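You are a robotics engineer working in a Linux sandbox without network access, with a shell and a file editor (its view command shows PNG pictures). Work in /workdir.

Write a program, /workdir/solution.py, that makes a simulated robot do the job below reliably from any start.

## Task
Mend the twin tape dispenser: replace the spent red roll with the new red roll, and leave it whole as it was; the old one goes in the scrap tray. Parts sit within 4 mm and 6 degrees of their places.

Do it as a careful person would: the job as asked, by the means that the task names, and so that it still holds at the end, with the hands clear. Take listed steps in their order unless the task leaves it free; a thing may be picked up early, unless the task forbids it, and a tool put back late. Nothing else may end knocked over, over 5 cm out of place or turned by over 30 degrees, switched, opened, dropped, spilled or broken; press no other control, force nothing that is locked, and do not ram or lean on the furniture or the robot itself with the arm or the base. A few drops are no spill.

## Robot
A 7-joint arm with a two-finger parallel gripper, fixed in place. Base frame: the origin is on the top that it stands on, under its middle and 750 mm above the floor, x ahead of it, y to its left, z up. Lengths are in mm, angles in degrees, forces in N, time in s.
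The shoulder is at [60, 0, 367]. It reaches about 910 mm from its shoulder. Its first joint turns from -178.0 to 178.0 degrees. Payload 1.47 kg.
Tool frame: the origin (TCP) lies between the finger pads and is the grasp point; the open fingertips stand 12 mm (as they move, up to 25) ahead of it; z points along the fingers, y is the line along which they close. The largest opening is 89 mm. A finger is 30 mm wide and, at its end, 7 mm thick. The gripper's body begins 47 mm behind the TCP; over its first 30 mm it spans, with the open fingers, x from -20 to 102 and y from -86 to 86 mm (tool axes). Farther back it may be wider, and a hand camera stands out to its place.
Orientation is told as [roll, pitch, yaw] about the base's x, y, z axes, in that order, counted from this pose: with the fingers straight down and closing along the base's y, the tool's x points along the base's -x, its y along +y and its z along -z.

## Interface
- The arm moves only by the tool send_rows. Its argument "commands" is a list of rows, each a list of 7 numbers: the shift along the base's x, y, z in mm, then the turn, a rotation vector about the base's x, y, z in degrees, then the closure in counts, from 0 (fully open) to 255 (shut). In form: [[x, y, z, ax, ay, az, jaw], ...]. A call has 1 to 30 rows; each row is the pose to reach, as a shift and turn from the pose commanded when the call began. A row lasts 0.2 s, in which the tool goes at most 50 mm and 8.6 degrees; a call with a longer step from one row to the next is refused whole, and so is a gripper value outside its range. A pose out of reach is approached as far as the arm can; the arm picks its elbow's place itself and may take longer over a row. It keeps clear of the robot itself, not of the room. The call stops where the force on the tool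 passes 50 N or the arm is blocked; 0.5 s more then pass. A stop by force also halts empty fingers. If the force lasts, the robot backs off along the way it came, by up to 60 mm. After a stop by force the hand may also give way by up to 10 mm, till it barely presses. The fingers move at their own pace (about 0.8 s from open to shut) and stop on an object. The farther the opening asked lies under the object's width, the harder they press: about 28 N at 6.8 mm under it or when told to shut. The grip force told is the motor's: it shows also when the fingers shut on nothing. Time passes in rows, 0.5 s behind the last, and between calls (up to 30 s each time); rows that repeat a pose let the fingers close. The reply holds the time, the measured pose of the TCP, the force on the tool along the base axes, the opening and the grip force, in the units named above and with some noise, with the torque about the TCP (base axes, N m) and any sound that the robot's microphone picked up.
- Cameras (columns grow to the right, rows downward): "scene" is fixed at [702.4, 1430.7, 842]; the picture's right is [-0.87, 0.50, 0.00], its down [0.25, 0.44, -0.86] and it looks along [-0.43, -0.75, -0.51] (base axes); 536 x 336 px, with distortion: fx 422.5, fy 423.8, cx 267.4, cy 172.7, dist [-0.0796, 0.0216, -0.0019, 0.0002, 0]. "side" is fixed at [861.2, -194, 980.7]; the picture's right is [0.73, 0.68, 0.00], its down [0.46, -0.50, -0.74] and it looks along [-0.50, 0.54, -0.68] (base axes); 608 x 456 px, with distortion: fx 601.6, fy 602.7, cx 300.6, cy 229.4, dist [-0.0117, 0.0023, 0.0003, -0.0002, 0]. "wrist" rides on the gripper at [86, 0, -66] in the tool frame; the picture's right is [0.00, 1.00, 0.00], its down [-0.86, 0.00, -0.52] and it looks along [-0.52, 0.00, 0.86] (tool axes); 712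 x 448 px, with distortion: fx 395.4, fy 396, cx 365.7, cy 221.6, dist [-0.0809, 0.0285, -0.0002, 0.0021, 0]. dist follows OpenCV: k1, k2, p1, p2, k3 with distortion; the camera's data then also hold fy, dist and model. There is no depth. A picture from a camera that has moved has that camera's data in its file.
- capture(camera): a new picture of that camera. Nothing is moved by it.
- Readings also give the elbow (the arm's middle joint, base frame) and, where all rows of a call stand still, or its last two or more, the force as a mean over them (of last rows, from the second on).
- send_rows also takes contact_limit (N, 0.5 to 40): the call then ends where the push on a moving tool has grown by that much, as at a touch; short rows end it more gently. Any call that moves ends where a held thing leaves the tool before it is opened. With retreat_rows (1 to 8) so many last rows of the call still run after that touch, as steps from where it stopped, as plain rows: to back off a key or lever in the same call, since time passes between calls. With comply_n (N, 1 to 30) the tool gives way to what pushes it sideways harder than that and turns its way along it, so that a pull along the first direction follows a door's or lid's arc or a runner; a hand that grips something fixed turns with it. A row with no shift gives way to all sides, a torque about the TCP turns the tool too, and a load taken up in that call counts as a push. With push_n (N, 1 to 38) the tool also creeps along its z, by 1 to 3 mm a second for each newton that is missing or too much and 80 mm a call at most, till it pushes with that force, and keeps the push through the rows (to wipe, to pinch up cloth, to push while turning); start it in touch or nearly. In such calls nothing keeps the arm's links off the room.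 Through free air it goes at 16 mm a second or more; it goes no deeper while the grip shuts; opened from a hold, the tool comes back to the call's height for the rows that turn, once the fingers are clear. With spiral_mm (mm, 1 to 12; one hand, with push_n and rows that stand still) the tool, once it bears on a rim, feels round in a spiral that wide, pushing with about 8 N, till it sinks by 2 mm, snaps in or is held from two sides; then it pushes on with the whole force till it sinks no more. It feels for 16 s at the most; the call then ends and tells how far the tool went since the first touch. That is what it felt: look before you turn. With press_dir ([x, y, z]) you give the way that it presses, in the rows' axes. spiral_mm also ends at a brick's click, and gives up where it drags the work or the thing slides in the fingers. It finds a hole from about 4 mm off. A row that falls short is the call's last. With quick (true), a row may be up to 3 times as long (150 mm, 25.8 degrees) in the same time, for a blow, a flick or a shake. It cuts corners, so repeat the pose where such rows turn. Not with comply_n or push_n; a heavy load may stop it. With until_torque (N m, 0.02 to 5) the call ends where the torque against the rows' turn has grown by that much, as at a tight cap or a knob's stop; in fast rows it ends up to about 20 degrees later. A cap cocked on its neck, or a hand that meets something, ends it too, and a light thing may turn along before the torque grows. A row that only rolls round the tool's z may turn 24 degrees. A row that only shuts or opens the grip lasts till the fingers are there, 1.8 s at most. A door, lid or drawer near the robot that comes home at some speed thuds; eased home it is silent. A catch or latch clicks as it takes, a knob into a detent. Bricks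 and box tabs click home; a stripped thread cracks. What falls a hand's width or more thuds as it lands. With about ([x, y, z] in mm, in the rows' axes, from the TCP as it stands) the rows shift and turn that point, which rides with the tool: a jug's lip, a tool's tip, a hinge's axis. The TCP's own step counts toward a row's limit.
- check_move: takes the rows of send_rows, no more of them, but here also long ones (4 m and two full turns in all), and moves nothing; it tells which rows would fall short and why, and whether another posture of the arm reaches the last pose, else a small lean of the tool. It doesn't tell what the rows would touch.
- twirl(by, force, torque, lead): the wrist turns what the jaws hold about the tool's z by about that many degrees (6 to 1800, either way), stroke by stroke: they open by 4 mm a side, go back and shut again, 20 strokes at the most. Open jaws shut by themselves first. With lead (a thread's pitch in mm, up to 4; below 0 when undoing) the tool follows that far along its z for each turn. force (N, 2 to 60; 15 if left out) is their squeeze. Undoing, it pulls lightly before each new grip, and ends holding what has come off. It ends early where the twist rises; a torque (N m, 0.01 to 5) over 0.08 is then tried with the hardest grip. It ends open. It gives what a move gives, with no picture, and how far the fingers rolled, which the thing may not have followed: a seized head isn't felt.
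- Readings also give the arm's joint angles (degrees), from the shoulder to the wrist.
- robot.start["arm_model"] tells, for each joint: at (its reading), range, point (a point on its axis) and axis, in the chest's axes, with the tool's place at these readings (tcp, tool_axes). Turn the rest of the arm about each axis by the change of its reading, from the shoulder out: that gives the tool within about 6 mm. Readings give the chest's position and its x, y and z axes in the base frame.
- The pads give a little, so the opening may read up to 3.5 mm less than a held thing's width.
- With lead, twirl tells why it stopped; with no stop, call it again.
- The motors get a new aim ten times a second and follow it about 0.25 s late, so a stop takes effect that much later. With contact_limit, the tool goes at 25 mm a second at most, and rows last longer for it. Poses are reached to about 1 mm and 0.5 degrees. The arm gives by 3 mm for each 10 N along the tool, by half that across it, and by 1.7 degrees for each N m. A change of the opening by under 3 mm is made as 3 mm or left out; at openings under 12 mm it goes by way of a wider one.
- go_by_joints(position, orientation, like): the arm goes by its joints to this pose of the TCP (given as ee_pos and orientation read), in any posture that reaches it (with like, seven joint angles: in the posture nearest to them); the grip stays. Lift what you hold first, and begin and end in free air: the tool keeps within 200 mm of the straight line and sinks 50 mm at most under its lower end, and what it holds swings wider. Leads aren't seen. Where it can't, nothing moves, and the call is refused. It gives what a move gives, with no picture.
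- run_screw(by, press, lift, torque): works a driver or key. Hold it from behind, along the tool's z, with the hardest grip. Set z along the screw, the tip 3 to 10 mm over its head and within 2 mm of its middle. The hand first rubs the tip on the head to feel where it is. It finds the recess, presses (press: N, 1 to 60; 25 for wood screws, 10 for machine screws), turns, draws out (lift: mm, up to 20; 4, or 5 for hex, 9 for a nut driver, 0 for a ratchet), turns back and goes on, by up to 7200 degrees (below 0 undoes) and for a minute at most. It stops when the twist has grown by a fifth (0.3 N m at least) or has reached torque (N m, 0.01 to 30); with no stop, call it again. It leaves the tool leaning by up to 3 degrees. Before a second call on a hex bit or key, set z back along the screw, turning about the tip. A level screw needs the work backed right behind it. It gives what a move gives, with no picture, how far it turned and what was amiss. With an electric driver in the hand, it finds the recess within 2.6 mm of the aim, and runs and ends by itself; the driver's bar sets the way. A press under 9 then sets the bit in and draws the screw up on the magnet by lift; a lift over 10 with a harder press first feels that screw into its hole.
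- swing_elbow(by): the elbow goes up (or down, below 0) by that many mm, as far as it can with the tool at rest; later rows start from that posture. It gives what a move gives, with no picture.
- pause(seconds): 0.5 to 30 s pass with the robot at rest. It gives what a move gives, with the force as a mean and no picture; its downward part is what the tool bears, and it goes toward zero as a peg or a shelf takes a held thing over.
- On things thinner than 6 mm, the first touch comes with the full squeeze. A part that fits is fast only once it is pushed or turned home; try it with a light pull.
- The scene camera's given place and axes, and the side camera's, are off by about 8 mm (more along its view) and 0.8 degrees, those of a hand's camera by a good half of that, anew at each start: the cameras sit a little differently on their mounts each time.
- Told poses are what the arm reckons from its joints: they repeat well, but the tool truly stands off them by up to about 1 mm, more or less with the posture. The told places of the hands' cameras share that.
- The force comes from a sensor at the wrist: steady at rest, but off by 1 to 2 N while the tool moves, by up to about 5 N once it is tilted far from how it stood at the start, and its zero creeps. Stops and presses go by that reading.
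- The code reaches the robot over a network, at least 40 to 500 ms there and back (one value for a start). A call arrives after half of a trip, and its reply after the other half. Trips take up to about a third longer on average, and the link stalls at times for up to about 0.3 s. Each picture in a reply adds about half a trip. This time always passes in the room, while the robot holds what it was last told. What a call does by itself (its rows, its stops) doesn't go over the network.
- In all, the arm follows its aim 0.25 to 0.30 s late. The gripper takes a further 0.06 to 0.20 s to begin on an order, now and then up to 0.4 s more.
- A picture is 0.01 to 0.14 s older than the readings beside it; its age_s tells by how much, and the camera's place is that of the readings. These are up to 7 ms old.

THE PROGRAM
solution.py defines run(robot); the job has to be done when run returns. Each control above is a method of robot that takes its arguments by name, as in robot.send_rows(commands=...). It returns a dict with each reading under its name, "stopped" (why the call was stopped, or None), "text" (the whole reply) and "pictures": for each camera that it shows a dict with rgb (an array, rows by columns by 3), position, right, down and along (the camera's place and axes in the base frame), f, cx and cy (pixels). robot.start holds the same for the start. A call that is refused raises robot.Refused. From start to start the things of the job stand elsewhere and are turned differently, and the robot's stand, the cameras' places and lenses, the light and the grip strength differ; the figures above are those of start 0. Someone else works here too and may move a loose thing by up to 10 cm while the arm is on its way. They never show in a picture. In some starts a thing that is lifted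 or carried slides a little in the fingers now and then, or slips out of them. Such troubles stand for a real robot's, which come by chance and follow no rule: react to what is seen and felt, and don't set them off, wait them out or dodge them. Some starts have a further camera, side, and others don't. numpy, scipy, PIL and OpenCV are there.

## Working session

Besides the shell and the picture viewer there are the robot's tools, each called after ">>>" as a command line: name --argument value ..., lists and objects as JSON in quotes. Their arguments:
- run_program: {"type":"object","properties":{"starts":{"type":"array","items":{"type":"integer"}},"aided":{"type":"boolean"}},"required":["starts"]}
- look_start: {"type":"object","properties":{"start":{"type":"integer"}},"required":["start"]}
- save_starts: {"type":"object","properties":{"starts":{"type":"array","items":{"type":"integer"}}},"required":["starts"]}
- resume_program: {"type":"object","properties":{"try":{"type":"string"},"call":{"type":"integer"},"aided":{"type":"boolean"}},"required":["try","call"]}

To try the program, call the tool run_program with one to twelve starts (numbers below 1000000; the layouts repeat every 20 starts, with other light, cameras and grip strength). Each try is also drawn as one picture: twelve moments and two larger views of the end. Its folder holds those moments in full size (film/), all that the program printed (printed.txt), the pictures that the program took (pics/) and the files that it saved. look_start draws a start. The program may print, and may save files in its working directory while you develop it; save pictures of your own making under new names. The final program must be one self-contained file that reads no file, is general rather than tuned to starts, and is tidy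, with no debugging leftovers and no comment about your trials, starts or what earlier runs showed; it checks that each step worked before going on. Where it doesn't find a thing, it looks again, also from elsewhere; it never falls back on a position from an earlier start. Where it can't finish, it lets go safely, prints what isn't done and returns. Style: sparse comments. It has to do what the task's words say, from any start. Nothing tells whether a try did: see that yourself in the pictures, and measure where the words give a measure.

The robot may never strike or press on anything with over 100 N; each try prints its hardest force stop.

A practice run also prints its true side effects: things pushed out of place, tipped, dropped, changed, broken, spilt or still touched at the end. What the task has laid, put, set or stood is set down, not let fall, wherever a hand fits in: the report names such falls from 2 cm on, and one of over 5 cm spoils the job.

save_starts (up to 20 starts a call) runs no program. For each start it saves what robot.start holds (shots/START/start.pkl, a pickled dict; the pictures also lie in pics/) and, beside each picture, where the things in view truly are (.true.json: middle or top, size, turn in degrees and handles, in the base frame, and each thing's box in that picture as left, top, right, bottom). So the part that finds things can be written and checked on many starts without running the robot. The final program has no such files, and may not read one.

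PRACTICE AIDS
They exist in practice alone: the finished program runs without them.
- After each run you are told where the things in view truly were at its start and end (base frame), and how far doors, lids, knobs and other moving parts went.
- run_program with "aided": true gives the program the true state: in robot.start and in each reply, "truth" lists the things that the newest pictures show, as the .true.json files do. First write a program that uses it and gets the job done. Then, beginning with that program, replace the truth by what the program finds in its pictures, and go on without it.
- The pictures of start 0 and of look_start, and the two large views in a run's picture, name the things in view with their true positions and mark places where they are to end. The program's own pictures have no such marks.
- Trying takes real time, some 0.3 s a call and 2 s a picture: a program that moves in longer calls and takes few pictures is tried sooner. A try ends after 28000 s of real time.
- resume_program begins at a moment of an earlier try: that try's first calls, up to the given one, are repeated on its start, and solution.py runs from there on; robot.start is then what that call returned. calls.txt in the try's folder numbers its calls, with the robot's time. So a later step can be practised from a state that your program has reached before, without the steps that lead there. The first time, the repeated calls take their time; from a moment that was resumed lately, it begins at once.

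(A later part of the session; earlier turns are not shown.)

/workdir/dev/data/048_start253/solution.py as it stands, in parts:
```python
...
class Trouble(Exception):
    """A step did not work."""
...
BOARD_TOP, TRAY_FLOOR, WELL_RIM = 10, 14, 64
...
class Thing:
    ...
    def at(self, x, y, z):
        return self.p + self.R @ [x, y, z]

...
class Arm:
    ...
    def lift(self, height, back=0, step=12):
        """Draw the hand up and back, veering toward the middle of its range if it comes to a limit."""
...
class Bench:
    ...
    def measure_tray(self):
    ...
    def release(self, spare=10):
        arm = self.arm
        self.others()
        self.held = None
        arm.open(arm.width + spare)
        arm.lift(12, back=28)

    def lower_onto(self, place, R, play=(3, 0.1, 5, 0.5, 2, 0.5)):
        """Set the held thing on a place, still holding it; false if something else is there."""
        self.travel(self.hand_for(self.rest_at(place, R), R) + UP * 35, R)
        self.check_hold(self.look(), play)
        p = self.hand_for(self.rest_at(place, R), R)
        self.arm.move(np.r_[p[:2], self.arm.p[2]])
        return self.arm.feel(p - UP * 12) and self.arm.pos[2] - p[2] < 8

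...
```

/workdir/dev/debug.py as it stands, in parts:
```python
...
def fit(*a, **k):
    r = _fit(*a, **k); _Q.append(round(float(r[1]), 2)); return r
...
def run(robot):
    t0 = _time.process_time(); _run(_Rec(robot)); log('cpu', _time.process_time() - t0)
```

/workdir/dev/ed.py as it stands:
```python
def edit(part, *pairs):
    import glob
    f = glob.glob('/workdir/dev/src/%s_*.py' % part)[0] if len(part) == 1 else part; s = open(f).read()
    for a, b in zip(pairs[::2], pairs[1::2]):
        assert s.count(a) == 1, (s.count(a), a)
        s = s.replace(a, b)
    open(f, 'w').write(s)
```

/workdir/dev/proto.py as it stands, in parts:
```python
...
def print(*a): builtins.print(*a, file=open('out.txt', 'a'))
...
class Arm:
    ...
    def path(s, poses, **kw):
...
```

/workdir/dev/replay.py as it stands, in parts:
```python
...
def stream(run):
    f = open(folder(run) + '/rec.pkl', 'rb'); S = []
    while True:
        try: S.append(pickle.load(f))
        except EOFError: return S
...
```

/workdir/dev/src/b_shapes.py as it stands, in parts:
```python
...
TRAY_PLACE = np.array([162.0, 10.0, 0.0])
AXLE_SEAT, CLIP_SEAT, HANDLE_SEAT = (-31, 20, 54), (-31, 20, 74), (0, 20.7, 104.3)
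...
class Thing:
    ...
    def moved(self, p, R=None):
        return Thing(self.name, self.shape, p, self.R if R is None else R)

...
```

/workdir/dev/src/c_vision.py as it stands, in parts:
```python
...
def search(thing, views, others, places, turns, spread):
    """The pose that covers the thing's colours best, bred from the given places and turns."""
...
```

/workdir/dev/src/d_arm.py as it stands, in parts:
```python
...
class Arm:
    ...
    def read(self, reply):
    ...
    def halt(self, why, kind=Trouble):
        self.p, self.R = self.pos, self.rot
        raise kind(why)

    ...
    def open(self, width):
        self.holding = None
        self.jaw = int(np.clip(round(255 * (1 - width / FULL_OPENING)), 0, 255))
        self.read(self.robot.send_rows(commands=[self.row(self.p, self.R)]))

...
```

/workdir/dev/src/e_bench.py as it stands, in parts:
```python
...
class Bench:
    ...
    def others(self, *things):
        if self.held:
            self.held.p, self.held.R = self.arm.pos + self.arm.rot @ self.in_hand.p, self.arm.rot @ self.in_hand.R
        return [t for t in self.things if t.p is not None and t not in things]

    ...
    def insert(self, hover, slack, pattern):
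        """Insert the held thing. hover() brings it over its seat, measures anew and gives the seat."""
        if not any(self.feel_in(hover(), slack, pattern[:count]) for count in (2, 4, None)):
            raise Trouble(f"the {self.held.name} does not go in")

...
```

```bash
cd /workdir && cat > dev/hood.py <<'E'
import glob,re,sys,numpy as np
V=lambda s:np.array([float(x) for x in s.split()])
for f in sorted(glob.glob('runs/0[345]*/out.txt')+glob.glob('runs/0[6-9]*/out.txt')):
    if int(f[5:8])<int(sys.argv[1]): continue
    t=open(f).read()
    if 'REFIT_HOOD' not in t: continue
    t=t.split('REFIT_HOOD')[1]; out=[]; on=False
    for l in t.split('\n'):
        if 'check_hold' in l and (m:=re.search(r'err \[(.*?)\]',l)): h=V(m.group(1)); on=True
        elif 'check_dispenser' in l and on and (m:=re.search(r'err \[(.*?)\]',l)): d=h-V(m.group(1)); out.append('|rel(%.1f,%.1f)'%(d[0],d[1]))
        elif 'feel True' in l and on: out.append('%.1f'%(V(re.search(r'short \[(.*?)\]',l).group(1))[2]-3))
        elif ' press ' in l: out.append('press '+l.split()[3]); on=False
    print(f[5:17],int(f[14:17])%20,' '.join(out))
E
python3 dev/hood.py 36; grep -A50 REFIT_HOOD runs/048_start253/out.txt | tail -14 | cut -c1-150
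```

```text
036_start123 3 |rel(-0.7,0.7) 0.7 press True
036_start128 8 |rel(0.6,-0.7) 4.7 4.6 4.9 4.1 1.5 press True
036_start133 13 |rel(-0.9,-1.0) 1.5 press True
036_start135 15 |rel(-0.4,-1.4) 4.7 4.7 1.6 press True
037_start141 1 |rel(-0.5,-1.3) 7.9 11.3 10.7 7.9 7.6 11.5 10.9 11.3 11.0 10.9 11.4 9.5 8.7 28.9 |rel(-0.6,-1.3) |rel(-0.3,-1.1) 1.2 press True
037_start142 2 |rel(-0.2,-1.3) 1.6 press True
037_start144 4 |rel(0.9,-0.7) 1.1 press True
037_start145 5 |rel(0.3,-0.7) 3.7 4.2 4.2 0.8 press True
037_start149 9 |rel(-0.8,-0.7) 22.6 5.0 5.2 2.5 press True
037_start150 10 |rel(-0.4,-0.4) 0.8 press True
037_start151 11 |rel(-0.5,-0.7) 5.4 5.4 4.3 2.0 press True
037_start152 12 |rel(-1.6,0.4) 1.2 press True
037_start154 14 |rel(-0.8,-0.6) 1.6 press True
038_start157 17 |rel(-0.4,-0.5) 21.0 1.3 press True
039_start156 16 |rel(-0.3,-7.3) 28.2 7.8 7.5 |rel(-0.5,-7.1) 28.6 27.3 6.5 6.6 6.5 |rel(-0.3,-6.8) 7.2 7.4 7.2 6.8 7.0 7.7 7.0 6.9 7.0 8.5 8.3 7.8 7.3 26.2 |rel(-0.2,-6.8) |rel(-1.3,2.6) 26.9 4.1 4.1 |rel(-1.0,2.4) 4.6 5.3 4.6 4.7 4.5 |rel(-0.1,2.1) 5.0 5.3 5.0 4.9 5.1 4.9 4.8 4.9 4.9 6.1 4.9 6.8 5.0 25.6 |rel(-0.1,2.4) |rel(-0.3,-1.6) 21.4 20.6 1.0 press True
039_start158 18 |rel(0.2,-1.5) 5.3 5.4 5.4 |rel(0.4,-1.4) 1.7 press True
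039_start160 0 |rel(0.2,0.2) 0.7 press True
039_start161 1 |rel(-0.4,-0.8) 1.7 press True
039_start162 2 |rel(0.2,-0.5) 0.7 press True
040_start170 10 |rel(0.7,-0.5) 4.1 4.1 1.7 press True
040_start179 19 |rel(-0.4,0.1) 3.5 -0.1 press True
041_start169 9 |rel(-0.2,-0.1) 0.9 press True
042_start174 14 |rel(-0.7,0.3) 10.0 10.2 9.9 |rel(-0.1,-0.4) 9.8 9.7 9.9 9.9 9.5 |rel(-0.3,-0.2) 9.1 9.2 8.9 8.6 10.2 12.3 10.6 12.6 11.2 7.5 12.0 12.3 7.9 10.9 28.4 |rel(-0.4,0.1) |rel(-0.2,1.2) 5.1 5.1 5.3 |rel(-0.3,1.9) 5.2 5.7 5.5 5.5 5.5 |rel(-0.2,1.1) 5.3 5.5 5.2 5.3 5.2 5.3 5.5 6.8 5.1 5.4 6.2 6.4 5.8 5.6 27.9 |rel(-0.2,1.0) |rel(-0.1,1.2) |rel(-0.3,1.2) |rel(-0.2,1.3) |rel(-0.1,1.1) |rel(0.5,0.7) 4.2 5.2 4.9 |rel(0.5,0.6) 4.4 4.7 4.5 1.5 press True
042_start175 15 |rel(-0.4,0.2) 5.1 1.9 press True
043_start174 14 9.3 |rel(-1.0,-0.7) 2.5 press True
043_start176 16 6.3 |rel(-0.1,-1.5) 21.3 20.3 4.5 |rel(-0.1,-1.3) 21.4 21.2 4.4 4.7 3.5 |rel(0.3,-0.7) 1.3 press True
043_start200 0 |rel(1.4,-0.2) 3.1 press True
043_start208 8 |rel(-0.5,-0.2) 1.3 press True
043_start213 13 |rel(0.3,0.7) 3.9 0.3 press True
045_start174 14 |rel(-0.3,-1.0) 1.3 press True
045_start203 3 |rel(-1.2,-0.0) 1.5 press True
045_start206 6 |rel(-1.0,1.0) 0.5 press True
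045_start215 15 |rel(0.0,-0.4) 1.9 press True
045_start216 16 |rel(-1.3,-0.9) 5.1 1.6 press True
046_start228 8 |rel(-0.8,-0.6) 21.3 1.9 press True
047_start241 1 |rel(-0.6,-0.9) 1.2 press True
047_start242 2 |rel(-0.1,-0.6) 1.5 press True
047_start248 8 |rel(-0.5,-0.6) 2.2 press True
047_start268 8 |rel(0.2,-0.9) 1.5 press True
048_start250 10 |rel(0.5,-0.6) 1.1 press True
048_start251 11 |rel(1.1,-0.4) 4.2 4.5 1.6 press True
048_start252 12 |rel(0.4,0.0) 1.7 press True
048_start253 13 |rel(0.0,-1.4) 4.6 4.5 5.5 |rel(-0.2,-1.4) 22.2 21.0 4.8 5.1 5.0 5.4 |rel(0.2,-1.8) 5.0 5.7 4.9 5.1 1.8 press True
048_start254 14 |rel(-0.4,0.5) 3.7 3.9 3.8 |rel(-0.8,-0.1) 1.1 press True
048_start255 15 |rel(-1.1,-0.5) 4.5 2.0 press True
048_start256 16 |rel(-1.1,-0.3) 0.5 press True
048_start257 17 |rel(0.2,-1.1) 0.9 press True
048_start258 18 |rel(0.9,-0.8) 5.3 2.4 press True
048_start259 19 |rel(-0.4,-0.5) 1.6 press True
048_start264 4 |rel(-0.1,-1.2) 1.2 press True
048_start267 7 |rel(-1.6,-1.1) 4.7 2.3 press True
   328 483.3 feel True short [0.2 0.4 8. ] f [-0.3 -0.7 -0.1]
   331 486.4 feel True short [0.2 0.2 8.4] f [-0.7 -1.  -0.3]
   carry hood [(193, 193)] 188
   336 490.3 check_hold [-0.1  0.  17.9] hood at [  0.3  20.3 170.4] rise 90 err [-0.4 -1.5  0.1] tilt 0 [0.16, 0.16, 0.16]
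   336 490.3 check_dispenser True rise 90 err [-0.6  0.3  0. ] tilt 0 [1.0]
   339 499.3 feel True short [-0.   0.4  8. ] f [-0.6 -0.4 -0.1]
   342 502.4 feel True short [ 0.5 -0.3  8.7] f [-0.1 -1.6 -0.3]
   345 506.0 feel True short [-0.6  0.8  7.9] f [ 0.1 -0.2 -1. ]
   348 509.3 feel True short [0.4 0.4 8.1] f [-0.2 -0.2  0.4]
   351 512.8 feel True short [0.3 0.1 4.8] f [-0.3 -0.3  0.2]
       357 521.9 ['heard: snap'] [-4.8, -5.9, 19.4]
   358 522.7 press True hood at [ -0.2  19.5 104.7] rise 90
STEP_BACK 360 525.7
cpu 39.229332625
```

```bash
cd /workdir && cat > /tmp/h.py <<'E'
import sys; sys.path.insert(0,'/workdir/dev')
from replay import *
import re
V=lambda s:np.array([float(x) for x in s.split()])
for f in sorted(glob.glob('runs/0[345]*/out.txt')):
    if int(f[5:8])<36: continue
    t=open(f).read(); run=f[5:17]
    if 'REFIT_HOOD' not in t or run[-3:] in('156','174','176'): continue
    t=t.split('REFIT_HOOD')[1]; S=stream(run); lay=int(run[-3:])%20
    a=0 if lay in(3,6,8) else 90; a=np.radians(a); R=np.array([[np.cos(a),-np.sin(a),0],[np.sin(a),np.cos(a),0],[0,0,1]])
    out=[]; on=False; p0=None
    for l in t.split('\n'):
        if 'check_hold' in l: on=True; p0=None; out.append('|')
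        elif 'feel True' in l and on:
            n=int(l.split()[0]); sh=V(re.search(r'short \[(.*?)\]',l).group(1)); pos=np.array(S[n][2]['ee_pos']); goal=pos-sh
            if p0 is None: p0=goal
            d=(pos-p0)@R; F=np.array(S[n][2]['ft_force'])@R; T=np.array(S[n][2]['torque'])@R
            out.append('(%.1f,%.1f)%.1f'%(d[0],d[1],sh[2]-3))
        elif ' press ' in l:
            n=int(l.split()[0]); on=False; d=(np.array(S[n][2]['ee_pos'])-p0)@R; out.append('end(%.1f,%.1f)'%(d[0],d[1]))
    print(run[4:],' '.join(out)[:260])
E
python3 /tmp/h.py
```

```text
start123 | (0.2,-0.2)0.7 end(-0.3,-0.1)
start128 | (0.4,0.5)4.7 (0.2,1.9)4.6 (0.0,-1.8)4.9 (1.2,0.5)4.1 (-0.8,-0.6)1.5 end(-0.2,-0.3)
start133 | (-0.3,-0.3)1.5 end(-0.2,-0.8)
start135 | (0.4,0.3)4.7 (0.5,0.7)4.7 (0.3,-1.4)1.6 end(-1.4,-1.2)
start141 | (0.3,-0.2)7.9 (0.4,1.7)11.3 (0.5,-1.5)10.7 (1.1,-0.1)7.9 (-0.7,-0.4)7.6 (0.2,2.7)11.5 (0.3,-2.4)10.9 (0.6,1.2)11.3 (-0.5,-1.7)11.0 (0.5,-1.5)10.9 (-0.8,1.5)11.4 (2.7,-0.7)9.5 (-1.9,-0.4)8.7 (276.9,39.8)28.9 | (0.2,-0.3)1.2 end(-0.5,-0.3)
start142 | (0.2,-0.6)1.6 end(0.4,-0.5)
start144 | (0.8,0.8)1.1 end(0.2,0.4)
start145 | (0.4,-0.7)3.7 (0.6,1.5)4.2 (0.5,-1.2)4.2 (1.1,-0.3)0.8 end(0.7,0.1)
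start149 | (0.7,-0.4)22.6 (-0.4,1.6)5.0 (0.3,-1.5)5.2 (1.3,-0.6)2.5 end(0.1,-0.3)
start150 | (0.2,0.2)0.8 end(0.2,0.0)
start151 | (0.4,0.7)5.4 (-0.0,1.5)5.4 (0.4,-0.9)4.3 (1.2,-0.2)2.0 end(0.3,-0.5)
start152 | (-0.2,-0.4)1.2 end(-0.5,-0.3)
start154 | (0.5,-0.4)1.6 end(0.3,0.3)
start157 | (1.1,-0.3)21.0 (0.6,0.1)1.3 end(-0.4,-0.3)
start158 | (0.3,-0.1)5.3 (0.7,0.3)5.4 (-1.0,0.6)5.4 | (0.3,-0.5)1.7 end(0.3,-0.4)
start160 | (0.5,0.2)0.7 end(0.3,0.0)
start161 | (0.5,-0.8)1.7 end(0.3,-0.5)
start162 | (0.3,0.4)0.7 end(-0.1,0.0)
start170 | (0.6,0.0)4.1 (0.7,0.1)4.1 (-0.7,0.3)1.7 end(0.1,0.2)
start179 | (0.3,-0.7)3.5 (0.9,0.2)-0.1 end(0.4,0.1)
start169 | (-0.5,-0.5)0.9 end(-0.2,-0.1)
start175 | (0.2,-0.8)5.1 (1.0,0.7)1.9 end(-0.1,0.9)
start200 | (0.5,-1.0)3.1 end(0.8,0.5)
start208 | (0.7,0.3)1.3 end(0.1,0.1)
start213 | (0.6,-0.8)3.9 (0.6,0.2)0.3 end(0.1,0.2)
start203 | (0.2,-0.2)1.5 end(0.0,-0.1)
start206 | (0.1,0.6)0.5 end(0.3,0.6)
start215 | (0.9,0.1)1.9 end(0.4,0.0)
start216 | (0.5,1.1)5.1 (0.6,0.1)1.6 end(-0.1,0.1)
start228 | (0.4,0.2)21.3 (1.0,-0.3)1.9 end(-0.1,0.2)
start241 | (0.2,0.0)1.2 end(-0.4,0.1)
start242 | (0.3,0.0)1.5 end(0.2,-0.1)
start248 | (0.8,-0.3)2.2 end(0.3,-0.1)
start268 | (0.5,0.1)1.5 end(-0.3,0.2)
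start250 | (-0.3,-0.3)1.1 end(0.1,0.3)
start251 | (0.4,0.0)4.2 (0.8,-0.3)4.5 (-0.8,-0.6)1.6 end(-0.0,-0.2)
start252 | (0.0,-0.1)1.7 end(-0.1,0.2)
start253 | (0.4,0.4)4.6 (0.9,-0.3)4.5 (-1.0,-0.0)5.5 | (-0.1,-0.3)22.2 (1.2,-0.1)21.0 (-0.2,-0.0)4.8 (-0.5,-0.2)5.1 (0.4,1.2)5.0 (0.2,-1.6)5.4 | (0.4,0.0)5.0 (0.9,-0.5)5.7 (-0.4,0.6)4.9 (0.4,1.0)5.1 (0.1,-1.7)1.8 end(-0.2,-1.1)
start254 | (0.4,0.0)3.7 (0.4,0.3)3.9 (-0.5,-0.2)3.8 | (0.6,0.0)1.1 end(0.1,-0.1)
start255 | (0.5,0.5)4.5 (0.8,-0.1)2.0 end(0.2,0.0)
start256 | (0.4,-0.5)0.5 end(-0.5,-0.6)
start257 | (0.2,-0.2)0.9 end(-0.8,-0.2)
start258 | (-0.1,-0.4)5.3 (0.9,-0.6)2.4 end(0.1,-0.3)
start259 | (0.3,-0.5)1.6 end(-0.3,-0.6)
start264 | (0.4,-0.2)1.2 end(-0.2,-0.5)
start267 | (0.0,0.0)4.7 (1.5,-0.7)2.3 end(-0.3,-0.5)
```

```bash
cd /workdir && python3 - <<'E'
import sys; sys.path.insert(0,'/workdir/dev')
from ed import edit
edit('f', '''        self.arm.lift(25, step=8)
        if not self.lower_onto(self.tray.at(0, y, TRAY_FLOOR), R):
            raise Trouble("there is something in the way in the tray")
        self.release(spare)
''', '''        self.arm.lift(25, step=8)
        for _ in range(2):
            if self.lower_onto(self.tray.at(0, y, TRAY_FLOOR), R):
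                return self.release(spare)
            self.measure_tray()
        raise Trouble("there is something in the way in the tray")
''', "    for _ in range(8):\n", "    for _ in range(10):\n")
E
cat dev/build.sh; dev/build.sh final; awk 'length>120 {print FILENAME": "FNR": "length}' dev/src/*.py; python3 - <<'E'
import re,ast,collections
s=open('/workdir/solution.py').read(); t=ast.parse(s)
names=collections.Counter(re.findall(r'[A-Za-z_]\w*',s))
for n in ast.walk(t):
    if isinstance(n,(ast.FunctionDef,ast.ClassDef)) and names[n.name]<2: print('unused def',n.name)
    if isinstance(n,ast.Name) and isinstance(n.ctx,ast.Store) and names[n.id]<2: print('unused',n.id)
    if isinstance(n,ast.Attribute) and isinstance(n.ctx,ast.Store) and names[n.attr]<2: print('unused attr',n.attr)
    if isinstance(n,ast.FunctionDef):
        loads={x.id for x in ast.walk(n) if isinstance(x,ast.Name) and isinstance(x.ctx,ast.Load)}
        for x in ast.walk(n):
            if isinstance(x,ast.Name) and isinstance(x.ctx,ast.Store) and x.id not in loads and x.id!='_': print('local unused',n.name,x.id)
        for a in n.args.args:
            if a.arg not in loads and a.arg!='self': print('arg unused',n.name,a.arg)
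E
grep -n "#" solution.py
```

```text
#!/bin/bash
# build.sh [final]
cd /workdir; cat dev/src/*.py > solution.py
[ "$1" = final ] || cat dev/debug.py >> solution.py
python3 -m py_compile solution.py && rm -rf __pycache__; wc -l solution.py
1503 solution.py
dev/src/d_arm.py: 142: 121
dev/src/e_bench.py: 149: 127
dev/src/e_bench.py: 165: 123
dev/src/f_job.py: 161: 125
unused def run
67:# ---------------------------------------------------------------- shapes
125:# Places in the bench frame.
252:# ---------------------------------------------------------------- vision
254:# Hue range and least saturation. Red takes in orange, because the rolls mirror the tray.
491:# ---------------------------------------------------------------- arm
683:# ---------------------------------------------------------------- finding, taking and putting
832:        if view.camera()[1][2, 2] > -0.7:  # a grazing view is too vague to correct by
1123:# ---------------------------------------------------------------- the job
```

```bash
cd /workdir && python3 - <<'E'
import sys; sys.path.insert(0,'/workdir/dev')
from ed import edit
edit('d', '''            reply = self.read(self.robot.go_by_joints(position=p.tolist(), orientation=angles.tolist(), like=q.tolist()))
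''', '''            reply = self.robot.go_by_joints(position=p.tolist(), orientation=angles.tolist(), like=q.tolist())
''', '''            return False
        if reply["stopped"]:
            self.halt(reply["stopped"])
        self.p, self.R = p, R
''', '''            return False
        if self.read(reply)["stopped"]:
            self.halt(reply["stopped"])
        self.p, self.R = p, R
''')
edit('e', '''        found, share = fit(self.dispenser, [view], self.others(self.dispenser, self.hood), [1.5, 1.5, 0.05, 0.02, 0.02, 1], 10)
''', '''        others = self.others(self.dispenser, self.hood)
        found, share = fit(self.dispenser, [view], others, [1.5, 1.5, 0.05, 0.02, 0.02, 1], 10)
''', '''        guess = self.tray if self.tray.p is not None else self.tray.moved(self.dispenser.at(*TRAY_PLACE), self.dispenser.R)
''', '''        guess = self.tray
        if guess.p is None:
            guess = guess.moved(self.dispenser.at(*TRAY_PLACE), self.dispenser.R)
''')
edit('f', '''                if np.linalg.norm(roll.p - self.dispenser.at(*AXLE_SEAT)) < 4 and roll.axis @ self.dispenser.R[:, 0] < -0.98:
''', '''                off_seat = np.linalg.norm(roll.p - self.dispenser.at(*AXLE_SEAT))
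                if off_seat < 4 and roll.axis @ self.dispenser.R[:, 0] < -0.98:
''')
E
dev/build.sh
```

```text
1629 solution.py
```

>>> run_program --starts '[280,281,282,283,284,285,286,287,288,289,290,295]' --aided true

```text
start 280: the program ran to its end; ended at 549 s after 284 calls; force stops 0; side effects: none; picture: runs/049_start280/film.png
truly, at the start (base frame, mm): ribbed spool middle [180.0, 391.0, 54.0], turned 64.0 degrees; ribbed spool middle [180.0, 329.0, 54.0], turned 67.0 degrees; green roll middle [180.0, 391.0, 54.0], turned 64.0 degrees; spool clip middle [180.0, 391.0, 74.0], turned 90.0 degrees; red roll middle [240.0, 200.0, 20.0], turned 159.0 degrees; spool clip middle [180.0, 329.0, 74.0], turned 90.0 degrees; dust hood middle [179.0, 360.0, 77.0], turned 90.0 degrees; spent red roll middle [180.0, 329.0, 54.0], turned 67.0 degrees; scrap tray top [190.0, 522.0, 14.0], turned 90.0 degrees; tape dispenser leaflet middle [-56.0, 699.0, 133.0], turned 89.0 degrees; full tape roll middle [-67.0, 343.0, 6.0], turned 90.0 degrees; scrap tray middle [190.0, 522.0, 24.0], turned 90.0 degrees; twin tape dispenser middle [200.0, 360.0, 37.0], turned 90.0 degrees; tape work board middle [180.0, 380.0, 5.0], turned 90.0 degrees; cable hatch flap middle [-297.0, 550.0, 27.0], turned to 37.0 degrees (shut 0.0, open 100.0)
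truly, at the end (base frame, mm): ribbed spool middle [180.0, 392.0, 54.0], turned 178.0 degrees; ribbed spool middle [179.0, 330.0, 54.0], turned 0.0 degrees; green roll middle [180.0, 392.0, 54.0], turned 178.0 degrees; spool clip middle [180.0, 392.0, 74.0], turned 90.0 degrees; red roll middle [179.0, 330.0, 54.0], turned 0.0 degrees; spool clip middle [180.0, 330.0, 74.0], turned 90.0 degrees; dust hood middle [179.0, 361.0, 77.0], turned 90.0 degrees; spent red roll middle [151.0, 523.0, 24.0], turned 161.0 degrees; scrap tray top [190.0, 523.0, 14.0], turned 90.0 degrees; twin tape dispenser middle [200.0, 361.0, 37.0], turned 90.0 degrees; tape work board middle [180.0, 381.0, 5.0], turned 90.0 degrees; scrap tray middle [190.0, 523.0, 24.0], turned 90.0 degrees; tape dispenser middle [16.0, 174.0, 22.0], turned 91.0 degrees; full tape roll middle [-67.0, 343.0, 6.0], turned 90.0 degrees
truly, parts that move: cable hatch flap turns from 0 (shut) to 100 (open) degrees: 37 at the start, 37 to 37 on the way, 37 at the end; top pedestal drawer slides from 0 (shut) to 405 (open) mm: 0 at the start, 0 to 0 on the way, 0 at the end
The new red roll is in, clip and hood are back on, and the spent roll is in the tray.

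start 281: the program ran to its end; ended at 240 s after 159 calls; force stops 0; side effects: none; picture: runs/049_start281/film.png
truly, at the start (base frame, mm): ribbed spool middle [130.0, 391.0, 54.0], turned 63.0 degrees; ribbed spool middle [130.0, 329.0, 54.0], turned 66.0 degrees; green roll middle [130.0, 391.0, 54.0], turned 63.0 degrees; spool clip middle [130.0, 391.0, 74.0], turned 90.0 degrees; red roll middle [168.0, 230.0, 20.0], turned 78.0 degrees; spool clip middle [130.0, 329.0, 74.0], turned 90.0 degrees; dust hood middle [129.0, 360.0, 77.0], turned 90.0 degrees; spent red roll middle [130.0, 329.0, 54.0], turned 66.0 degrees; scrap tray top [140.0, 522.0, 14.0], turned 90.0 degrees; twin tape dispenser middle [150.0, 360.0, 37.0], turned 90.0 degrees; scrap tray middle [140.0, 522.0, 24.0], turned 90.0 degrees; tape work board middle [130.0, 380.0, 5.0], turned 90.0 degrees; full tape roll middle [-117.0, 343.0, 6.0], turned 90.0 degrees
truly, at the end (base frame, mm): ribbed spool middle [129.0, 390.0, 54.0], turned 179.0 degrees; ribbed spool middle [102.0, 524.0, 36.0], turned 162.0 degrees; green roll middle [129.0, 390.0, 54.0], turned 179.0 degrees; spool clip middle [129.0, 390.0, 74.0], turned 91.0 degrees; red roll middle [94.0, 222.0, 20.0], turned 77.0 degrees; spool clip middle [162.0, 661.0, 25.0], turned -64.0 degrees; dust hood middle [51.0, 658.0, 35.0], turned 90.0 degrees; spent red roll middle [103.0, 523.0, 24.0], turned 162.0 degrees; scrap tray top [140.0, 522.0, 14.0], turned 90.0 degrees; twin tape dispenser middle [149.0, 359.0, 37.0], turned 91.0 degrees; tape work board middle [130.0, 380.0, 5.0], turned 90.0 degrees; tape dispenser middle [-34.0, 174.0, 22.0], turned 91.0 degrees; full tape roll middle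 [-117.0, 343.0, 6.0], turned 90.0 degrees; scrap tray middle [140.0, 522.0, 24.0], turned 90.0 degrees
truly, parts that move: top pedestal drawer slides from 0 (shut) to 405 (open) mm: 0 at the start, 0 to 0 on the way, 0 at the end
fit_spool: the new roll has moved
fit_spool: there is no room to take the new roll
fit_spool: there is no room to take the new roll
fit_spool: there is no room to take the new roll
fit_spool: there is no room to take the new roll
fit_spool: there is no room to take the new roll
fit_spool: there is no room to take the new roll
fit_spool: there is no room to take the new roll
fit_spool: there is no room to take the new roll
fit_spool: there is no room to take the new roll
Stopped, since there is no room to take the new roll. Not done: click the new roll onto the spool; seat the new roll; put the clip back; leave the spent roll in the tray; put the hood back; bring the hand clear.

start 282: the program ran to its end; ended at 422 s after 280 calls; force stops 0; side effects: none; picture: runs/049_start282/film.png
truly, at the start (base frame, mm): ribbed spool middle [230.0, 391.0, 54.0], turned 67.0 degrees; ribbed spool middle [230.0, 329.0, 54.0], turned 67.0 degrees; green roll middle [230.0, 391.0, 54.0], turned 67.0 degrees; spool clip middle [230.0, 391.0, 74.0], turned 90.0 degrees; red roll middle [231.0, 171.0, 16.0], turned 74.0 degrees; spool clip middle [230.0, 329.0, 74.0], turned 90.0 degrees; dust hood middle [229.0, 360.0, 77.0], turned 90.0 degrees; spent red roll middle [230.0, 329.0, 54.0], turned 67.0 degrees; scrap tray top [240.0, 522.0, 14.0], turned 90.0 degrees; twin tape dispenser middle [250.0, 360.0, 37.0], turned 90.0 degrees; tape work board middle [230.0, 380.0, 5.0], turned 90.0 degrees
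truly, at the end (base frame, mm): ribbed spool middle [229.0, 390.0, 54.0], turned 165.0 degrees; ribbed spool middle [230.0, 329.0, 54.0], turned 1.0 degrees; green roll middle [229.0, 390.0, 54.0], turned 165.0 degrees; spool clip middle [229.0, 390.0, 74.0], turned 91.0 degrees; red roll middle [230.0, 329.0, 54.0], turned 1.0 degrees; spool clip middle [230.0, 328.0, 74.0], turned 91.0 degrees; dust hood middle [229.0, 359.0, 77.0], turned 91.0 degrees; spent red roll middle [203.0, 523.0, 24.0], turned 161.0 degrees; scrap tray top [240.0, 522.0, 14.0], turned 90.0 degrees; twin tape dispenser middle [250.0, 360.0, 37.0], turned 91.0 degrees; tape work board middle [230.0, 380.0, 5.0], turned 90.0 degrees; scrap tray middle [240.0, 522.0, 24.0], turned 90.0 degrees; tape dispenser middle [66.0, 174.0, 22.0], turned 91.0 degrees; full tape roll middle [-17.0, 343.0, 6.0], turned 90.0 degrees
truly, parts that move: top pedestal drawer slides from 0 (shut) to 405 (open) mm: 0 at the start, 0 to 0 on the way, 0 at the end; cable hatch flap turns from 0 (shut) to 100 (open) degrees: 37 at the start, 37 to 37 on the way, 37 at the end
The new red roll is in, clip and hood are back on, and the spent roll is in the tray.

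start 283: the program ran to its end; ended at 464 s after 294 calls; force stops 0; side effects: none; picture: runs/049_start283/film.png
truly, at the start (base frame, mm): ribbed spool middle [441.0, -230.0, 54.0], turned -30.0 degrees; green roll middle [441.0, -230.0, 54.0], turned -30.0 degrees; spool clip middle [441.0, -230.0, 74.0], turned 0.0 degrees; red roll middle [296.0, -156.0, 20.0], turned 178.0 degrees; spool clip middle [379.0, -230.0, 74.0], turned 0.0 degrees; dust hood middle [410.0, -229.0, 77.0], turned 0.0 degrees; spent red roll middle [379.0, -230.0, 54.0], turned -27.0 degrees; scrap tray top [572.0, -240.0, 14.0], turned 0.0 degrees; twin tape dispenser middle [410.0, -250.0, 37.0], turned 0.0 degrees; scrap tray middle [572.0, -240.0, 24.0], turned 0.0 degrees; tape work board middle [430.0, -230.0, 5.0], turned 0.0 degrees; tape dispenser leaflet middle [692.0, -9.0, 133.0], turned 2.0 degrees; full tape roll middle [393.0, 17.0, 6.0], turned 0.0 degrees; tape spool middle [224.0, -52.0, 33.0], turned 28.0 degrees; nearly used-up tape roll middle [221.0, -52.0, 33.0], turned 16.0 degrees; tape dispenser middle [224.0, -66.0, 22.0], turned 1.0 degrees
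truly, at the end (base frame, mm): ribbed spool middle [441.0, -229.0, 54.0], turned 86.0 degrees; ribbed spool middle [379.0, -230.0, 54.0], turned -90.0 degrees; green roll middle [441.0, -229.0, 54.0], turned 86.0 degrees; spool clip middle [441.0, -229.0, 74.0], turned 0.0 degrees; red roll middle [379.0, -230.0, 54.0], turned -90.0 degrees; spool clip middle [379.0, -230.0, 74.0], turned 0.0 degrees; dust hood middle [410.0, -229.0, 77.0], turned 0.0 degrees; spent red roll middle [573.0, -201.0, 24.0], turned 71.0 degrees; scrap tray top [572.0, -240.0, 14.0], turned 0.0 degrees; twin tape dispenser middle [410.0, -250.0, 37.0], turned 0.0 degrees; tape work board middle [430.0, -230.0, 5.0], turned 0.0 degrees; scrap tray middle [572.0, -240.0, 24.0], turned 0.0 degrees; tape spool middle [224.0, -52.0, 33.0], turned 28.0 degrees; nearly used-up tape roll middle [221.0, -52.0, 33.0], turned 16.0 degrees; tape dispenser middle [224.0, -66.0, 22.0], turned 1.0 degrees; full tape roll middle [393.0, 17.0, 6.0], turned 0.0 degrees
truly, parts that move: top pedestal drawer slides from 0 (shut) to 405 (open) mm: 0 at the start, 0 to 0 on the way, 0 at the end; cable hatch flap turns from 0 (shut) to 100 (open) degrees: 37 at the start, 37 to 37 on the way, 37 at the end
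seat_roll: the part slipped out of the fingers
The new red roll is in, clip and hood are back on, and the spent roll is in the tray.

start 284: the program ran to its end; ended at 468 s after 295 calls; force stops 0; side effects: none; picture: runs/049_start284/film.png
truly, at the start (base frame, mm): ribbed spool middle [230.0, 441.0, 54.0], turned 65.0 degrees; ribbed spool middle [230.0, 379.0, 54.0], turned 66.0 degrees; green roll middle [230.0, 441.0, 54.0], turned 65.0 degrees; spool clip middle [230.0, 441.0, 74.0], turned 90.0 degrees; red roll middle [132.0, 370.0, 18.0], turned 4.0 degrees; spool clip middle [230.0, 379.0, 74.0], turned 90.0 degrees; dust hood middle [229.0, 410.0, 77.0], turned 90.0 degrees; spent red roll middle [230.0, 379.0, 54.0], turned 66.0 degrees; scrap tray top [240.0, 572.0, 14.0], turned 90.0 degrees; full tape roll middle [-17.0, 393.0, 6.0], turned 90.0 degrees; cable hatch flap middle [-247.0, 600.0, 27.0], turned to 37.0 degrees (shut 0.0, open 100.0); adapter lead middle [-223.0, 488.0, -36.0]; adapter jack middle [-170.0, 487.0, -87.0], turned 48.0 degrees; power adapter middle [-256.0, 512.0, -82.0], turned 64.0 degrees; tape dispenser leaflet middle [9.0, 714.0, 133.0], turned 87.0 degrees; tape spool middle [51.0, 224.0, 33.0], turned 118.0 degrees
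truly, at the end (base frame, mm): ribbed spool middle [230.0, 441.0, 54.0], turned 154.0 degrees; ribbed spool middle [229.0, 379.0, 54.0], turned 0.0 degrees; green roll middle [230.0, 441.0, 54.0], turned 154.0 degrees; spool clip middle [230.0, 441.0, 74.0], turned 90.0 degrees; red roll middle [229.0, 379.0, 54.0], turned 0.0 degrees; spool clip middle [230.0, 379.0, 74.0], turned 90.0 degrees; dust hood middle [229.0, 410.0, 77.0], turned 90.0 degrees; spent red roll middle [202.0, 573.0, 24.0], turned 160.0 degrees; scrap tray top [240.0, 573.0, 14.0], turned 90.0 degrees; twin tape dispenser middle [250.0, 410.0, 37.0], turned 90.0 degrees; tape work board middle [230.0, 430.0, 5.0], turned 90.0 degrees; scrap tray middle [240.0, 573.0, 24.0], turned 90.0 degrees; tape spool middle [51.0, 224.0, 33.0], turned 118.0 degrees; nearly used-up tape roll middle [51.0, 221.0, 33.0], turned 106.0 degrees; tape dispenser middle [66.0, 224.0, 22.0], turned 91.0 degrees; full tape roll middle [-17.0, 393.0, 6.0], turned 90.0 degrees
truly, parts that move: cable hatch flap turns from 0 (shut) to 100 (open) degrees: 37 at the start, 37 to 37 on the way, 37 at the end; top pedestal drawer slides from 0 (shut) to 405 (open) mm: 0 at the start, 0 to 0 on the way, 0 at the end
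The new red roll is in, clip and hood are back on, and the spent roll is in the tray.

start 285: the program ran to its end; ended at 416 s after 277 calls; force stops 0; side effects: none; picture: runs/049_start285/film.png
truly, at the start (base frame, mm): ribbed spool middle [180.0, 329.0, 54.0], turned 67.0 degrees; green roll middle [180.0, 391.0, 54.0], turned 64.0 degrees; spool clip middle [180.0, 391.0, 74.0], turned 90.0 degrees; red roll middle [260.0, 212.0, 20.0], turned -135.0 degrees; spool clip middle [180.0, 329.0, 74.0], turned 90.0 degrees; dust hood middle [179.0, 360.0, 77.0], turned 90.0 degrees; spent red roll middle [180.0, 329.0, 54.0], turned 67.0 degrees; scrap tray top [190.0, 522.0, 14.0], turned 90.0 degrees; twin tape dispenser middle [200.0, 360.0, 37.0], turned 90.0 degrees; tape work board middle [180.0, 380.0, 5.0], turned 90.0 degrees; scrap tray middle [190.0, 522.0, 24.0], turned 90.0 degrees; tape dispenser middle [16.0, 174.0, 22.0], turned 91.0 degrees; tape spool middle [1.0, 174.0, 33.0], turned 118.0 degrees; nearly used-up tape roll middle [1.0, 171.0, 33.0], turned 106.0 degrees
truly, at the end (base frame, mm): ribbed spool middle [179.0, 390.0, 54.0], turned 178.0 degrees; ribbed spool middle [179.0, 329.0, 54.0], turned 1.0 degrees; green roll middle [179.0, 390.0, 54.0], turned 178.0 degrees; spool clip middle [179.0, 390.0, 74.0], turned 91.0 degrees; red roll middle [179.0, 329.0, 54.0], turned 1.0 degrees; spool clip middle [179.0, 328.0, 74.0], turned 91.0 degrees; dust hood middle [178.0, 359.0, 77.0], turned 91.0 degrees; spent red roll middle [151.0, 523.0, 24.0], turned 161.0 degrees; scrap tray top [190.0, 523.0, 14.0], turned 90.0 degrees; twin tape dispenser middle [199.0, 360.0, 37.0], turned 91.0 degrees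; tape work board middle [180.0, 380.0, 5.0], turned 90.0 degrees; scrap tray middle [190.0, 523.0, 24.0], turned 90.0 degrees; tape spool middle [1.0, 174.0, 33.0], turned 118.0 degrees; nearly used-up tape roll middle [1.0, 171.0, 33.0], turned 106.0 degrees; tape dispenser middle [16.0, 174.0, 22.0], turned 91.0 degrees; full tape roll middle [-67.0, 343.0, 6.0], turned 90.0 degrees
truly, parts that move: top pedestal drawer slides from 0 (shut) to 405 (open) mm: 0 at the start, 0 to 0 on the way, 0 at the end
The new red roll is in, clip and hood are back on, and the spent roll is in the tray.

start 286: the program ran to its end; ended at 431 s after 285 calls; force stops 0; side effects: none; picture: runs/049_start286/film.png
truly, at the start (base frame, mm): ribbed spool middle [441.0, -30.0, 54.0], turned -26.0 degrees; ribbed spool middle [379.0, -30.0, 54.0], turned -23.0 degrees; green roll middle [441.0, -30.0, 54.0], turned -26.0 degrees; spool clip middle [441.0, -30.0, 74.0], turned 0.0 degrees; red roll middle [295.0, -97.0, 20.0], turned 78.0 degrees; spool clip middle [379.0, -30.0, 74.0], turned 0.0 degrees; dust hood middle [410.0, -29.0, 77.0], turned 0.0 degrees; spent red roll middle [379.0, -30.0, 54.0], turned -23.0 degrees; scrap tray top [572.0, -40.0, 14.0], turned 0.0 degrees; full tape roll middle [393.0, 217.0, 6.0], turned 0.0 degrees; full tape end middle [372.0, 225.0, 6.0], turned 152.0 degrees; tape dispenser leaflet middle [690.0, 214.0, 133.0], turned -9.0 degrees; cable hatch flap middle [600.0, 447.0, 27.0], turned to 37.0 degrees (shut 0.0, open 100.0); adapter lead middle [488.0, 423.0, -36.0]; tape spool middle [224.0, 148.0, 33.0], turned 28.0 degrees; nearly used-up tape roll middle [221.0, 148.0, 33.0], turned 16.0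 degrees
truly, at the end (base frame, mm): ribbed spool middle [440.0, -29.0, 54.0], turned 90.0 degrees; ribbed spool middle [378.0, -30.0, 54.0], turned -89.0 degrees; green roll middle [440.0, -29.0, 54.0], turned 90.0 degrees; spool clip middle [440.0, -29.0, 74.0], turned 1.0 degrees; red roll middle [378.0, -30.0, 54.0], turned -89.0 degrees; spool clip middle [378.0, -30.0, 74.0], turned 1.0 degrees; dust hood middle [409.0, -28.0, 77.0], turned 1.0 degrees; spent red roll middle [573.0, -1.0, 24.0], turned 71.0 degrees; scrap tray top [572.0, -40.0, 14.0], turned 0.0 degrees; twin tape dispenser middle [409.0, -49.0, 37.0], turned 1.0 degrees; tape work board middle [430.0, -30.0, 5.0], turned 0.0 degrees; scrap tray middle [572.0, -40.0, 24.0], turned 0.0 degrees; tape spool middle [224.0, 148.0, 33.0], turned 28.0 degrees; nearly used-up tape roll middle [221.0, 148.0, 33.0], turned 16.0 degrees; tape dispenser middle [224.0, 134.0, 22.0], turned 1.0 degrees; full tape roll middle [393.0, 217.0, 6.0], turned 0.0 degrees
truly, parts that move: cable hatch flap turns from 0 (shut) to 100 (open) degrees: 37 at the start, 37 to 37 on the way, 37 at the end; top pedestal drawer slides from 0 (shut) to 405 (open) mm: 0 at the start, 0 to 0 on the way, 0 at the end
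The new red roll is in, clip and hood are back on, and the spent roll is in the tray.

start 287: the program ran to its end; ended at 414 s after 284 calls; force stops 0; side effects: none; picture: runs/049_start287/film.png
truly, at the start (base frame, mm): ribbed spool middle [180.0, 391.0, 54.0], turned 64.0 degrees; ribbed spool middle [180.0, 329.0, 54.0], turned 67.0 degrees; green roll middle [180.0, 391.0, 54.0], turned 64.0 degrees; spool clip middle [180.0, 391.0, 74.0], turned 90.0 degrees; red roll middle [260.0, 216.0, 20.0], turned 72.0 degrees; spool clip middle [180.0, 329.0, 74.0], turned 90.0 degrees; dust hood middle [179.0, 360.0, 77.0], turned 90.0 degrees; spent red roll middle [180.0, 329.0, 54.0], turned 67.0 degrees; scrap tray top [190.0, 522.0, 14.0], turned 90.0 degrees; twin tape dispenser middle [200.0, 360.0, 37.0], turned 90.0 degrees; tape work board middle [180.0, 380.0, 5.0], turned 90.0 degrees; scrap tray middle [190.0, 522.0, 24.0], turned 90.0 degrees; full tape roll middle [-67.0, 343.0, 6.0], turned 90.0 degrees; tape dispenser middle [16.0, 174.0, 22.0], turned 91.0 degrees; tape dispenser leaflet middle [-87.0, 620.0, 133.0], turned 89.0 degrees
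truly, at the end (base frame, mm): ribbed spool middle [179.0, 391.0, 54.0], turned 174.0 degrees; ribbed spool middle [179.0, 329.0, 54.0], turned 1.0 degrees; green roll middle [179.0, 391.0, 54.0], turned 174.0 degrees; spool clip middle [179.0, 391.0, 74.0], turned 90.0 degrees; red roll middle [179.0, 329.0, 54.0], turned -179.0 degrees; spool clip middle [180.0, 329.0, 74.0], turned 90.0 degrees; dust hood middle [178.0, 360.0, 77.0], turned 90.0 degrees; spent red roll middle [153.0, 523.0, 24.0], turned 161.0 degrees; scrap tray top [190.0, 523.0, 14.0], turned 90.0 degrees; twin tape dispenser middle [199.0, 360.0, 37.0], turned 90.0 degrees; tape work board middle [180.0, 380.0, 5.0], turned 90.0 degrees; scrap tray middle [190.0, 523.0, 24.0], turned 90.0 degrees; tape dispenser middle [16.0, 174.0, 22.0], turned 91.0 degrees; full tape roll middle [-67.0, 343.0, 6.0], turned 90.0 degrees; tape dispenser leaflet middle [-87.0, 620.0, 133.0], turned 89.0 degrees
truly, parts that move: top pedestal drawer slides from 0 (shut) to 405 (open) mm: 0 at the start, 0 to 0 on the way, 0 at the end; cable hatch flap turns from 0 (shut) to 100 (open) degrees: 37 at the start, 37 to 37 on the way, 37 at the end
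The new red roll is in, clip and hood are back on, and the spent roll is in the tray.

start 288: the program ran to its end; ended at 534 s after 297 calls; force stops 0; side effects: none; picture: runs/049_start288/film.png
truly, at the start (base frame, mm): ribbed spool middle [391.0, 20.0, 54.0], turned -25.0 degrees; ribbed spool middle [329.0, 20.0, 54.0], turned -24.0 degrees; green roll middle [391.0, 20.0, 54.0], turned -25.0 degrees; spool clip middle [391.0, 20.0, 74.0], turned 0.0 degrees; red roll middle [263.0, 123.0, 17.0], turned 114.0 degrees; spool clip middle [329.0, 20.0, 74.0], turned 0.0 degrees; dust hood middle [360.0, 21.0, 77.0], turned 0.0 degrees; spent red roll middle [329.0, 20.0, 54.0], turned -24.0 degrees; scrap tray top [522.0, 10.0, 14.0], turned 0.0 degrees; twin tape dispenser middle [360.0, 0.0, 37.0], turned 0.0 degrees; scrap tray middle [522.0, 10.0, 24.0], turned 0.0 degrees; tape work board middle [380.0, 20.0, 5.0], turned 0.0 degrees; full tape roll middle [343.0, 267.0, 6.0], turned 0.0 degrees; tape dispenser leaflet middle [698.0, 255.0, 133.0], turned 5.0 degrees; nearly used-up tape roll middle [171.0, 198.0, 33.0], turned 16.0 degrees; tape dispenser middle [174.0, 184.0, 22.0], turned 1.0 degrees
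truly, at the end (base frame, mm): ribbed spool middle [391.0, 20.0, 54.0], turned 89.0 degrees; ribbed spool middle [330.0, 21.0, 54.0], turned -90.0 degrees; green roll middle [391.0, 20.0, 54.0], turned 89.0 degrees; spool clip middle [391.0, 20.0, 74.0], turned 0.0 degrees; red roll middle [330.0, 21.0, 54.0], turned -90.0 degrees; spool clip middle [329.0, 20.0, 74.0], turned 0.0 degrees; dust hood middle [360.0, 21.0, 77.0], turned 0.0 degrees; spent red roll middle [522.0, 47.0, 24.0], turned 70.0 degrees; scrap tray top [522.0, 10.0, 14.0], turned 0.0 degrees; twin tape dispenser middle [360.0, 0.0, 37.0], turned 0.0 degrees; tape work board middle [380.0, 20.0, 5.0], turned 0.0 degrees; scrap tray middle [522.0, 10.0, 24.0], turned 0.0 degrees; tape spool middle [174.0, 198.0, 33.0], turned 28.0 degrees; nearly used-up tape roll middle [171.0, 198.0, 33.0], turned 16.0 degrees; tape dispenser middle [174.0, 184.0, 22.0], turned 1.0 degrees; full tape roll middle [343.0, 267.0, 6.0], turned 0.0 degrees
truly, parts that move: top pedestal drawer slides from 0 (shut) to 405 (open) mm: 0 at the start, 0 to 0 on the way, 0 at the end; cable hatch flap turns from 0 (shut) to 100 (open) degrees: 37 at the start, 37 to 37 on the way, 37 at the end
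seat_roll: the fingers met something before the new roll
The new red roll is in, clip and hood are back on, and the spent roll is in the tray.

start 289: the program ran to its end; ended at 401 s after 281 calls; force stops 0; side effects: none; picture: runs/049_start289/film.png
truly, at the start (base frame, mm): green roll middle [180.0, 391.0, 54.0], turned 64.0 degrees; spool clip middle [180.0, 391.0, 74.0], turned 90.0 degrees; red roll middle [267.0, 223.0, 20.0], turned 152.0 degrees; spool clip middle [180.0, 329.0, 74.0], turned 90.0 degrees; dust hood middle [179.0, 360.0, 77.0], turned 90.0 degrees; spent red roll middle [180.0, 329.0, 54.0], turned 67.0 degrees; scrap tray top [190.0, 522.0, 14.0], turned 90.0 degrees; twin tape dispenser middle [200.0, 360.0, 37.0], turned 90.0 degrees; tape work board middle [180.0, 380.0, 5.0], turned 90.0 degrees; scrap tray middle [190.0, 522.0, 24.0], turned 90.0 degrees
truly, at the end (base frame, mm): ribbed spool middle [180.0, 391.0, 54.0], turned 176.0 degrees; ribbed spool middle [180.0, 331.0, 54.0], turned 1.0 degrees; green roll middle [180.0, 391.0, 54.0], turned 176.0 degrees; spool clip middle [180.0, 391.0, 74.0], turned 90.0 degrees; red roll middle [180.0, 331.0, 54.0], turned 1.0 degrees; spool clip middle [180.0, 329.0, 74.0], turned 90.0 degrees; dust hood middle [179.0, 360.0, 77.0], turned 90.0 degrees; spent red roll middle [153.0, 523.0, 24.0], turned 160.0 degrees; scrap tray top [190.0, 523.0, 14.0], turned 90.0 degrees; twin tape dispenser middle [200.0, 360.0, 37.0], turned 90.0 degrees; tape work board middle [180.0, 380.0, 5.0], turned 90.0 degrees; scrap tray middle [190.0, 523.0, 24.0], turned 90.0 degrees; tape dispenser middle [16.0, 174.0, 22.0], turned 91.0 degrees; full tape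 roll middle [-67.0, 343.0, 6.0], turned 90.0 degrees; tape dispenser leaflet middle [-102.0, 641.0, 133.0], turned 94.0 degrees
truly, parts that move: top pedestal drawer slides from 0 (shut) to 405 (open) mm: 0 at the start, 0 to 0 on the way, 0 at the end; cable hatch flap turns from 0 (shut) to 100 (open) degrees: 37 at the start, 37 to 37 on the way, 37 at the end
The new red roll is in, clip and hood are back on, and the spent roll is in the tray.

start 290: the program ran to its end; ended at 444 s after 289 calls; force stops 0; side effects: none; picture: runs/049_start290/film.png
truly, at the start (base frame, mm): ribbed spool middle [180.0, 441.0, 54.0], turned 65.0 degrees; ribbed spool middle [180.0, 379.0, 54.0], turned 66.0 degrees; green roll middle [180.0, 441.0, 54.0], turned 65.0 degrees; spool clip middle [180.0, 441.0, 74.0], turned 90.0 degrees; red roll middle [82.0, 345.0, 18.0], turned 80.0 degrees; spool clip middle [180.0, 379.0, 74.0], turned 90.0 degrees; dust hood middle [179.0, 410.0, 77.0], turned 90.0 degrees; spent red roll middle [180.0, 379.0, 54.0], turned 66.0 degrees; scrap tray top [190.0, 572.0, 14.0], turned 90.0 degrees; twin tape dispenser middle [200.0, 410.0, 37.0], turned 90.0 degrees; scrap tray middle [190.0, 572.0, 24.0], turned 90.0 degrees; tape work board middle [180.0, 430.0, 5.0], turned 90.0 degrees; tape dispenser leaflet middle [-94.0, 648.0, 133.0], turned 91.0 degrees; full tape roll middle [-67.0, 393.0, 6.0], turned 90.0 degrees
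truly, at the end (base frame, mm): ribbed spool middle [179.0, 441.0, 54.0], turned 177.0 degrees; ribbed spool middle [179.0, 379.0, 54.0], turned 0.0 degrees; green roll middle [179.0, 441.0, 54.0], turned 177.0 degrees; spool clip middle [179.0, 441.0, 74.0], turned 90.0 degrees; red roll middle [179.0, 379.0, 54.0], turned 0.0 degrees; spool clip middle [180.0, 379.0, 74.0], turned 90.0 degrees; dust hood middle [178.0, 410.0, 77.0], turned 90.0 degrees; spent red roll middle [152.0, 573.0, 24.0], turned 160.0 degrees; scrap tray top [190.0, 572.0, 14.0], turned 90.0 degrees; twin tape dispenser middle [199.0, 410.0, 37.0], turned 90.0 degrees; tape work board middle [180.0, 430.0, 5.0], turned 90.0 degrees; scrap tray middle [190.0, 572.0, 24.0], turned 90.0 degrees; tape spool middle [1.0, 224.0, 33.0], turned 118.0 degrees; nearly used-up tape roll middle [1.0, 221.0, 33.0], turned 106.0 degrees; tape dispenser middle [16.0, 224.0, 22.0], turned 91.0 degrees; full tape roll middle [-67.0, 393.0, 6.0], turned 90.0 degrees
truly, parts that move: top pedestal drawer slides from 0 (shut) to 405 (open) mm: 0 at the start, 0 to 0 on the way, 0 at the end; cable hatch flap turns from 0 (shut) to 100 (open) degrees: 37 at the start, 37 to 37 on the way, 37 at the end
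The new red roll is in, clip and hood are back on, and the spent roll is in the tray.

start 295: the program ran to its end; ended at 437 s after 289 calls; force stops 0; side effects: none; picture: runs/049_start295/film.png
truly, at the start (base frame, mm): ribbed spool middle [230.0, 441.0, 54.0], turned 65.0 degrees; ribbed spool middle [230.0, 379.0, 54.0], turned 65.0 degrees; green roll middle [230.0, 441.0, 54.0], turned 65.0 degrees; spool clip middle [230.0, 441.0, 74.0], turned 90.0 degrees; red roll middle [132.0, 435.0, 18.0], turned 38.0 degrees; spool clip middle [230.0, 379.0, 74.0], turned 90.0 degrees; dust hood middle [229.0, 410.0, 77.0], turned 90.0 degrees; spent red roll middle [230.0, 379.0, 54.0], turned 65.0 degrees; scrap tray top [240.0, 572.0, 14.0], turned 90.0 degrees; twin tape dispenser middle [250.0, 410.0, 37.0], turned 90.0 degrees; tape work board middle [230.0, 430.0, 5.0], turned 90.0 degrees; scrap tray middle [240.0, 572.0, 24.0], turned 90.0 degrees
truly, at the end (base frame, mm): ribbed spool middle [229.0, 441.0, 54.0], turned 178.0 degrees; ribbed spool middle [230.0, 379.0, 54.0], turned 1.0 degrees; green roll middle [229.0, 441.0, 54.0], turned 178.0 degrees; spool clip middle [229.0, 441.0, 74.0], turned 90.0 degrees; red roll middle [230.0, 379.0, 54.0], turned -179.0 degrees; spool clip middle [230.0, 379.0, 74.0], turned 91.0 degrees; dust hood middle [229.0, 410.0, 77.0], turned 91.0 degrees; spent red roll middle [203.0, 574.0, 24.0], turned 161.0 degrees; scrap tray top [240.0, 573.0, 14.0], turned 90.0 degrees; twin tape dispenser middle [250.0, 410.0, 37.0], turned 90.0 degrees; tape work board middle [230.0, 431.0, 5.0], turned 90.0 degrees; scrap tray middle [240.0, 573.0, 24.0], turned 90.0 degrees; tape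 spool middle [51.0, 224.0, 33.0], turned 118.0 degrees; nearly used-up tape roll middle [51.0, 221.0, 33.0], turned 106.0 degrees; tape dispenser middle [66.0, 224.0, 22.0], turned 91.0 degrees; full tape roll middle [-17.0, 393.0, 6.0], turned 90.0 degrees
truly, parts that move: top pedestal drawer slides from 0 (shut) to 405 (open) mm: 0 at the start, 0 to 0 on the way, 0 at the end
The new red roll is in, clip and hood are back on, and the spent roll is in the tray.
```

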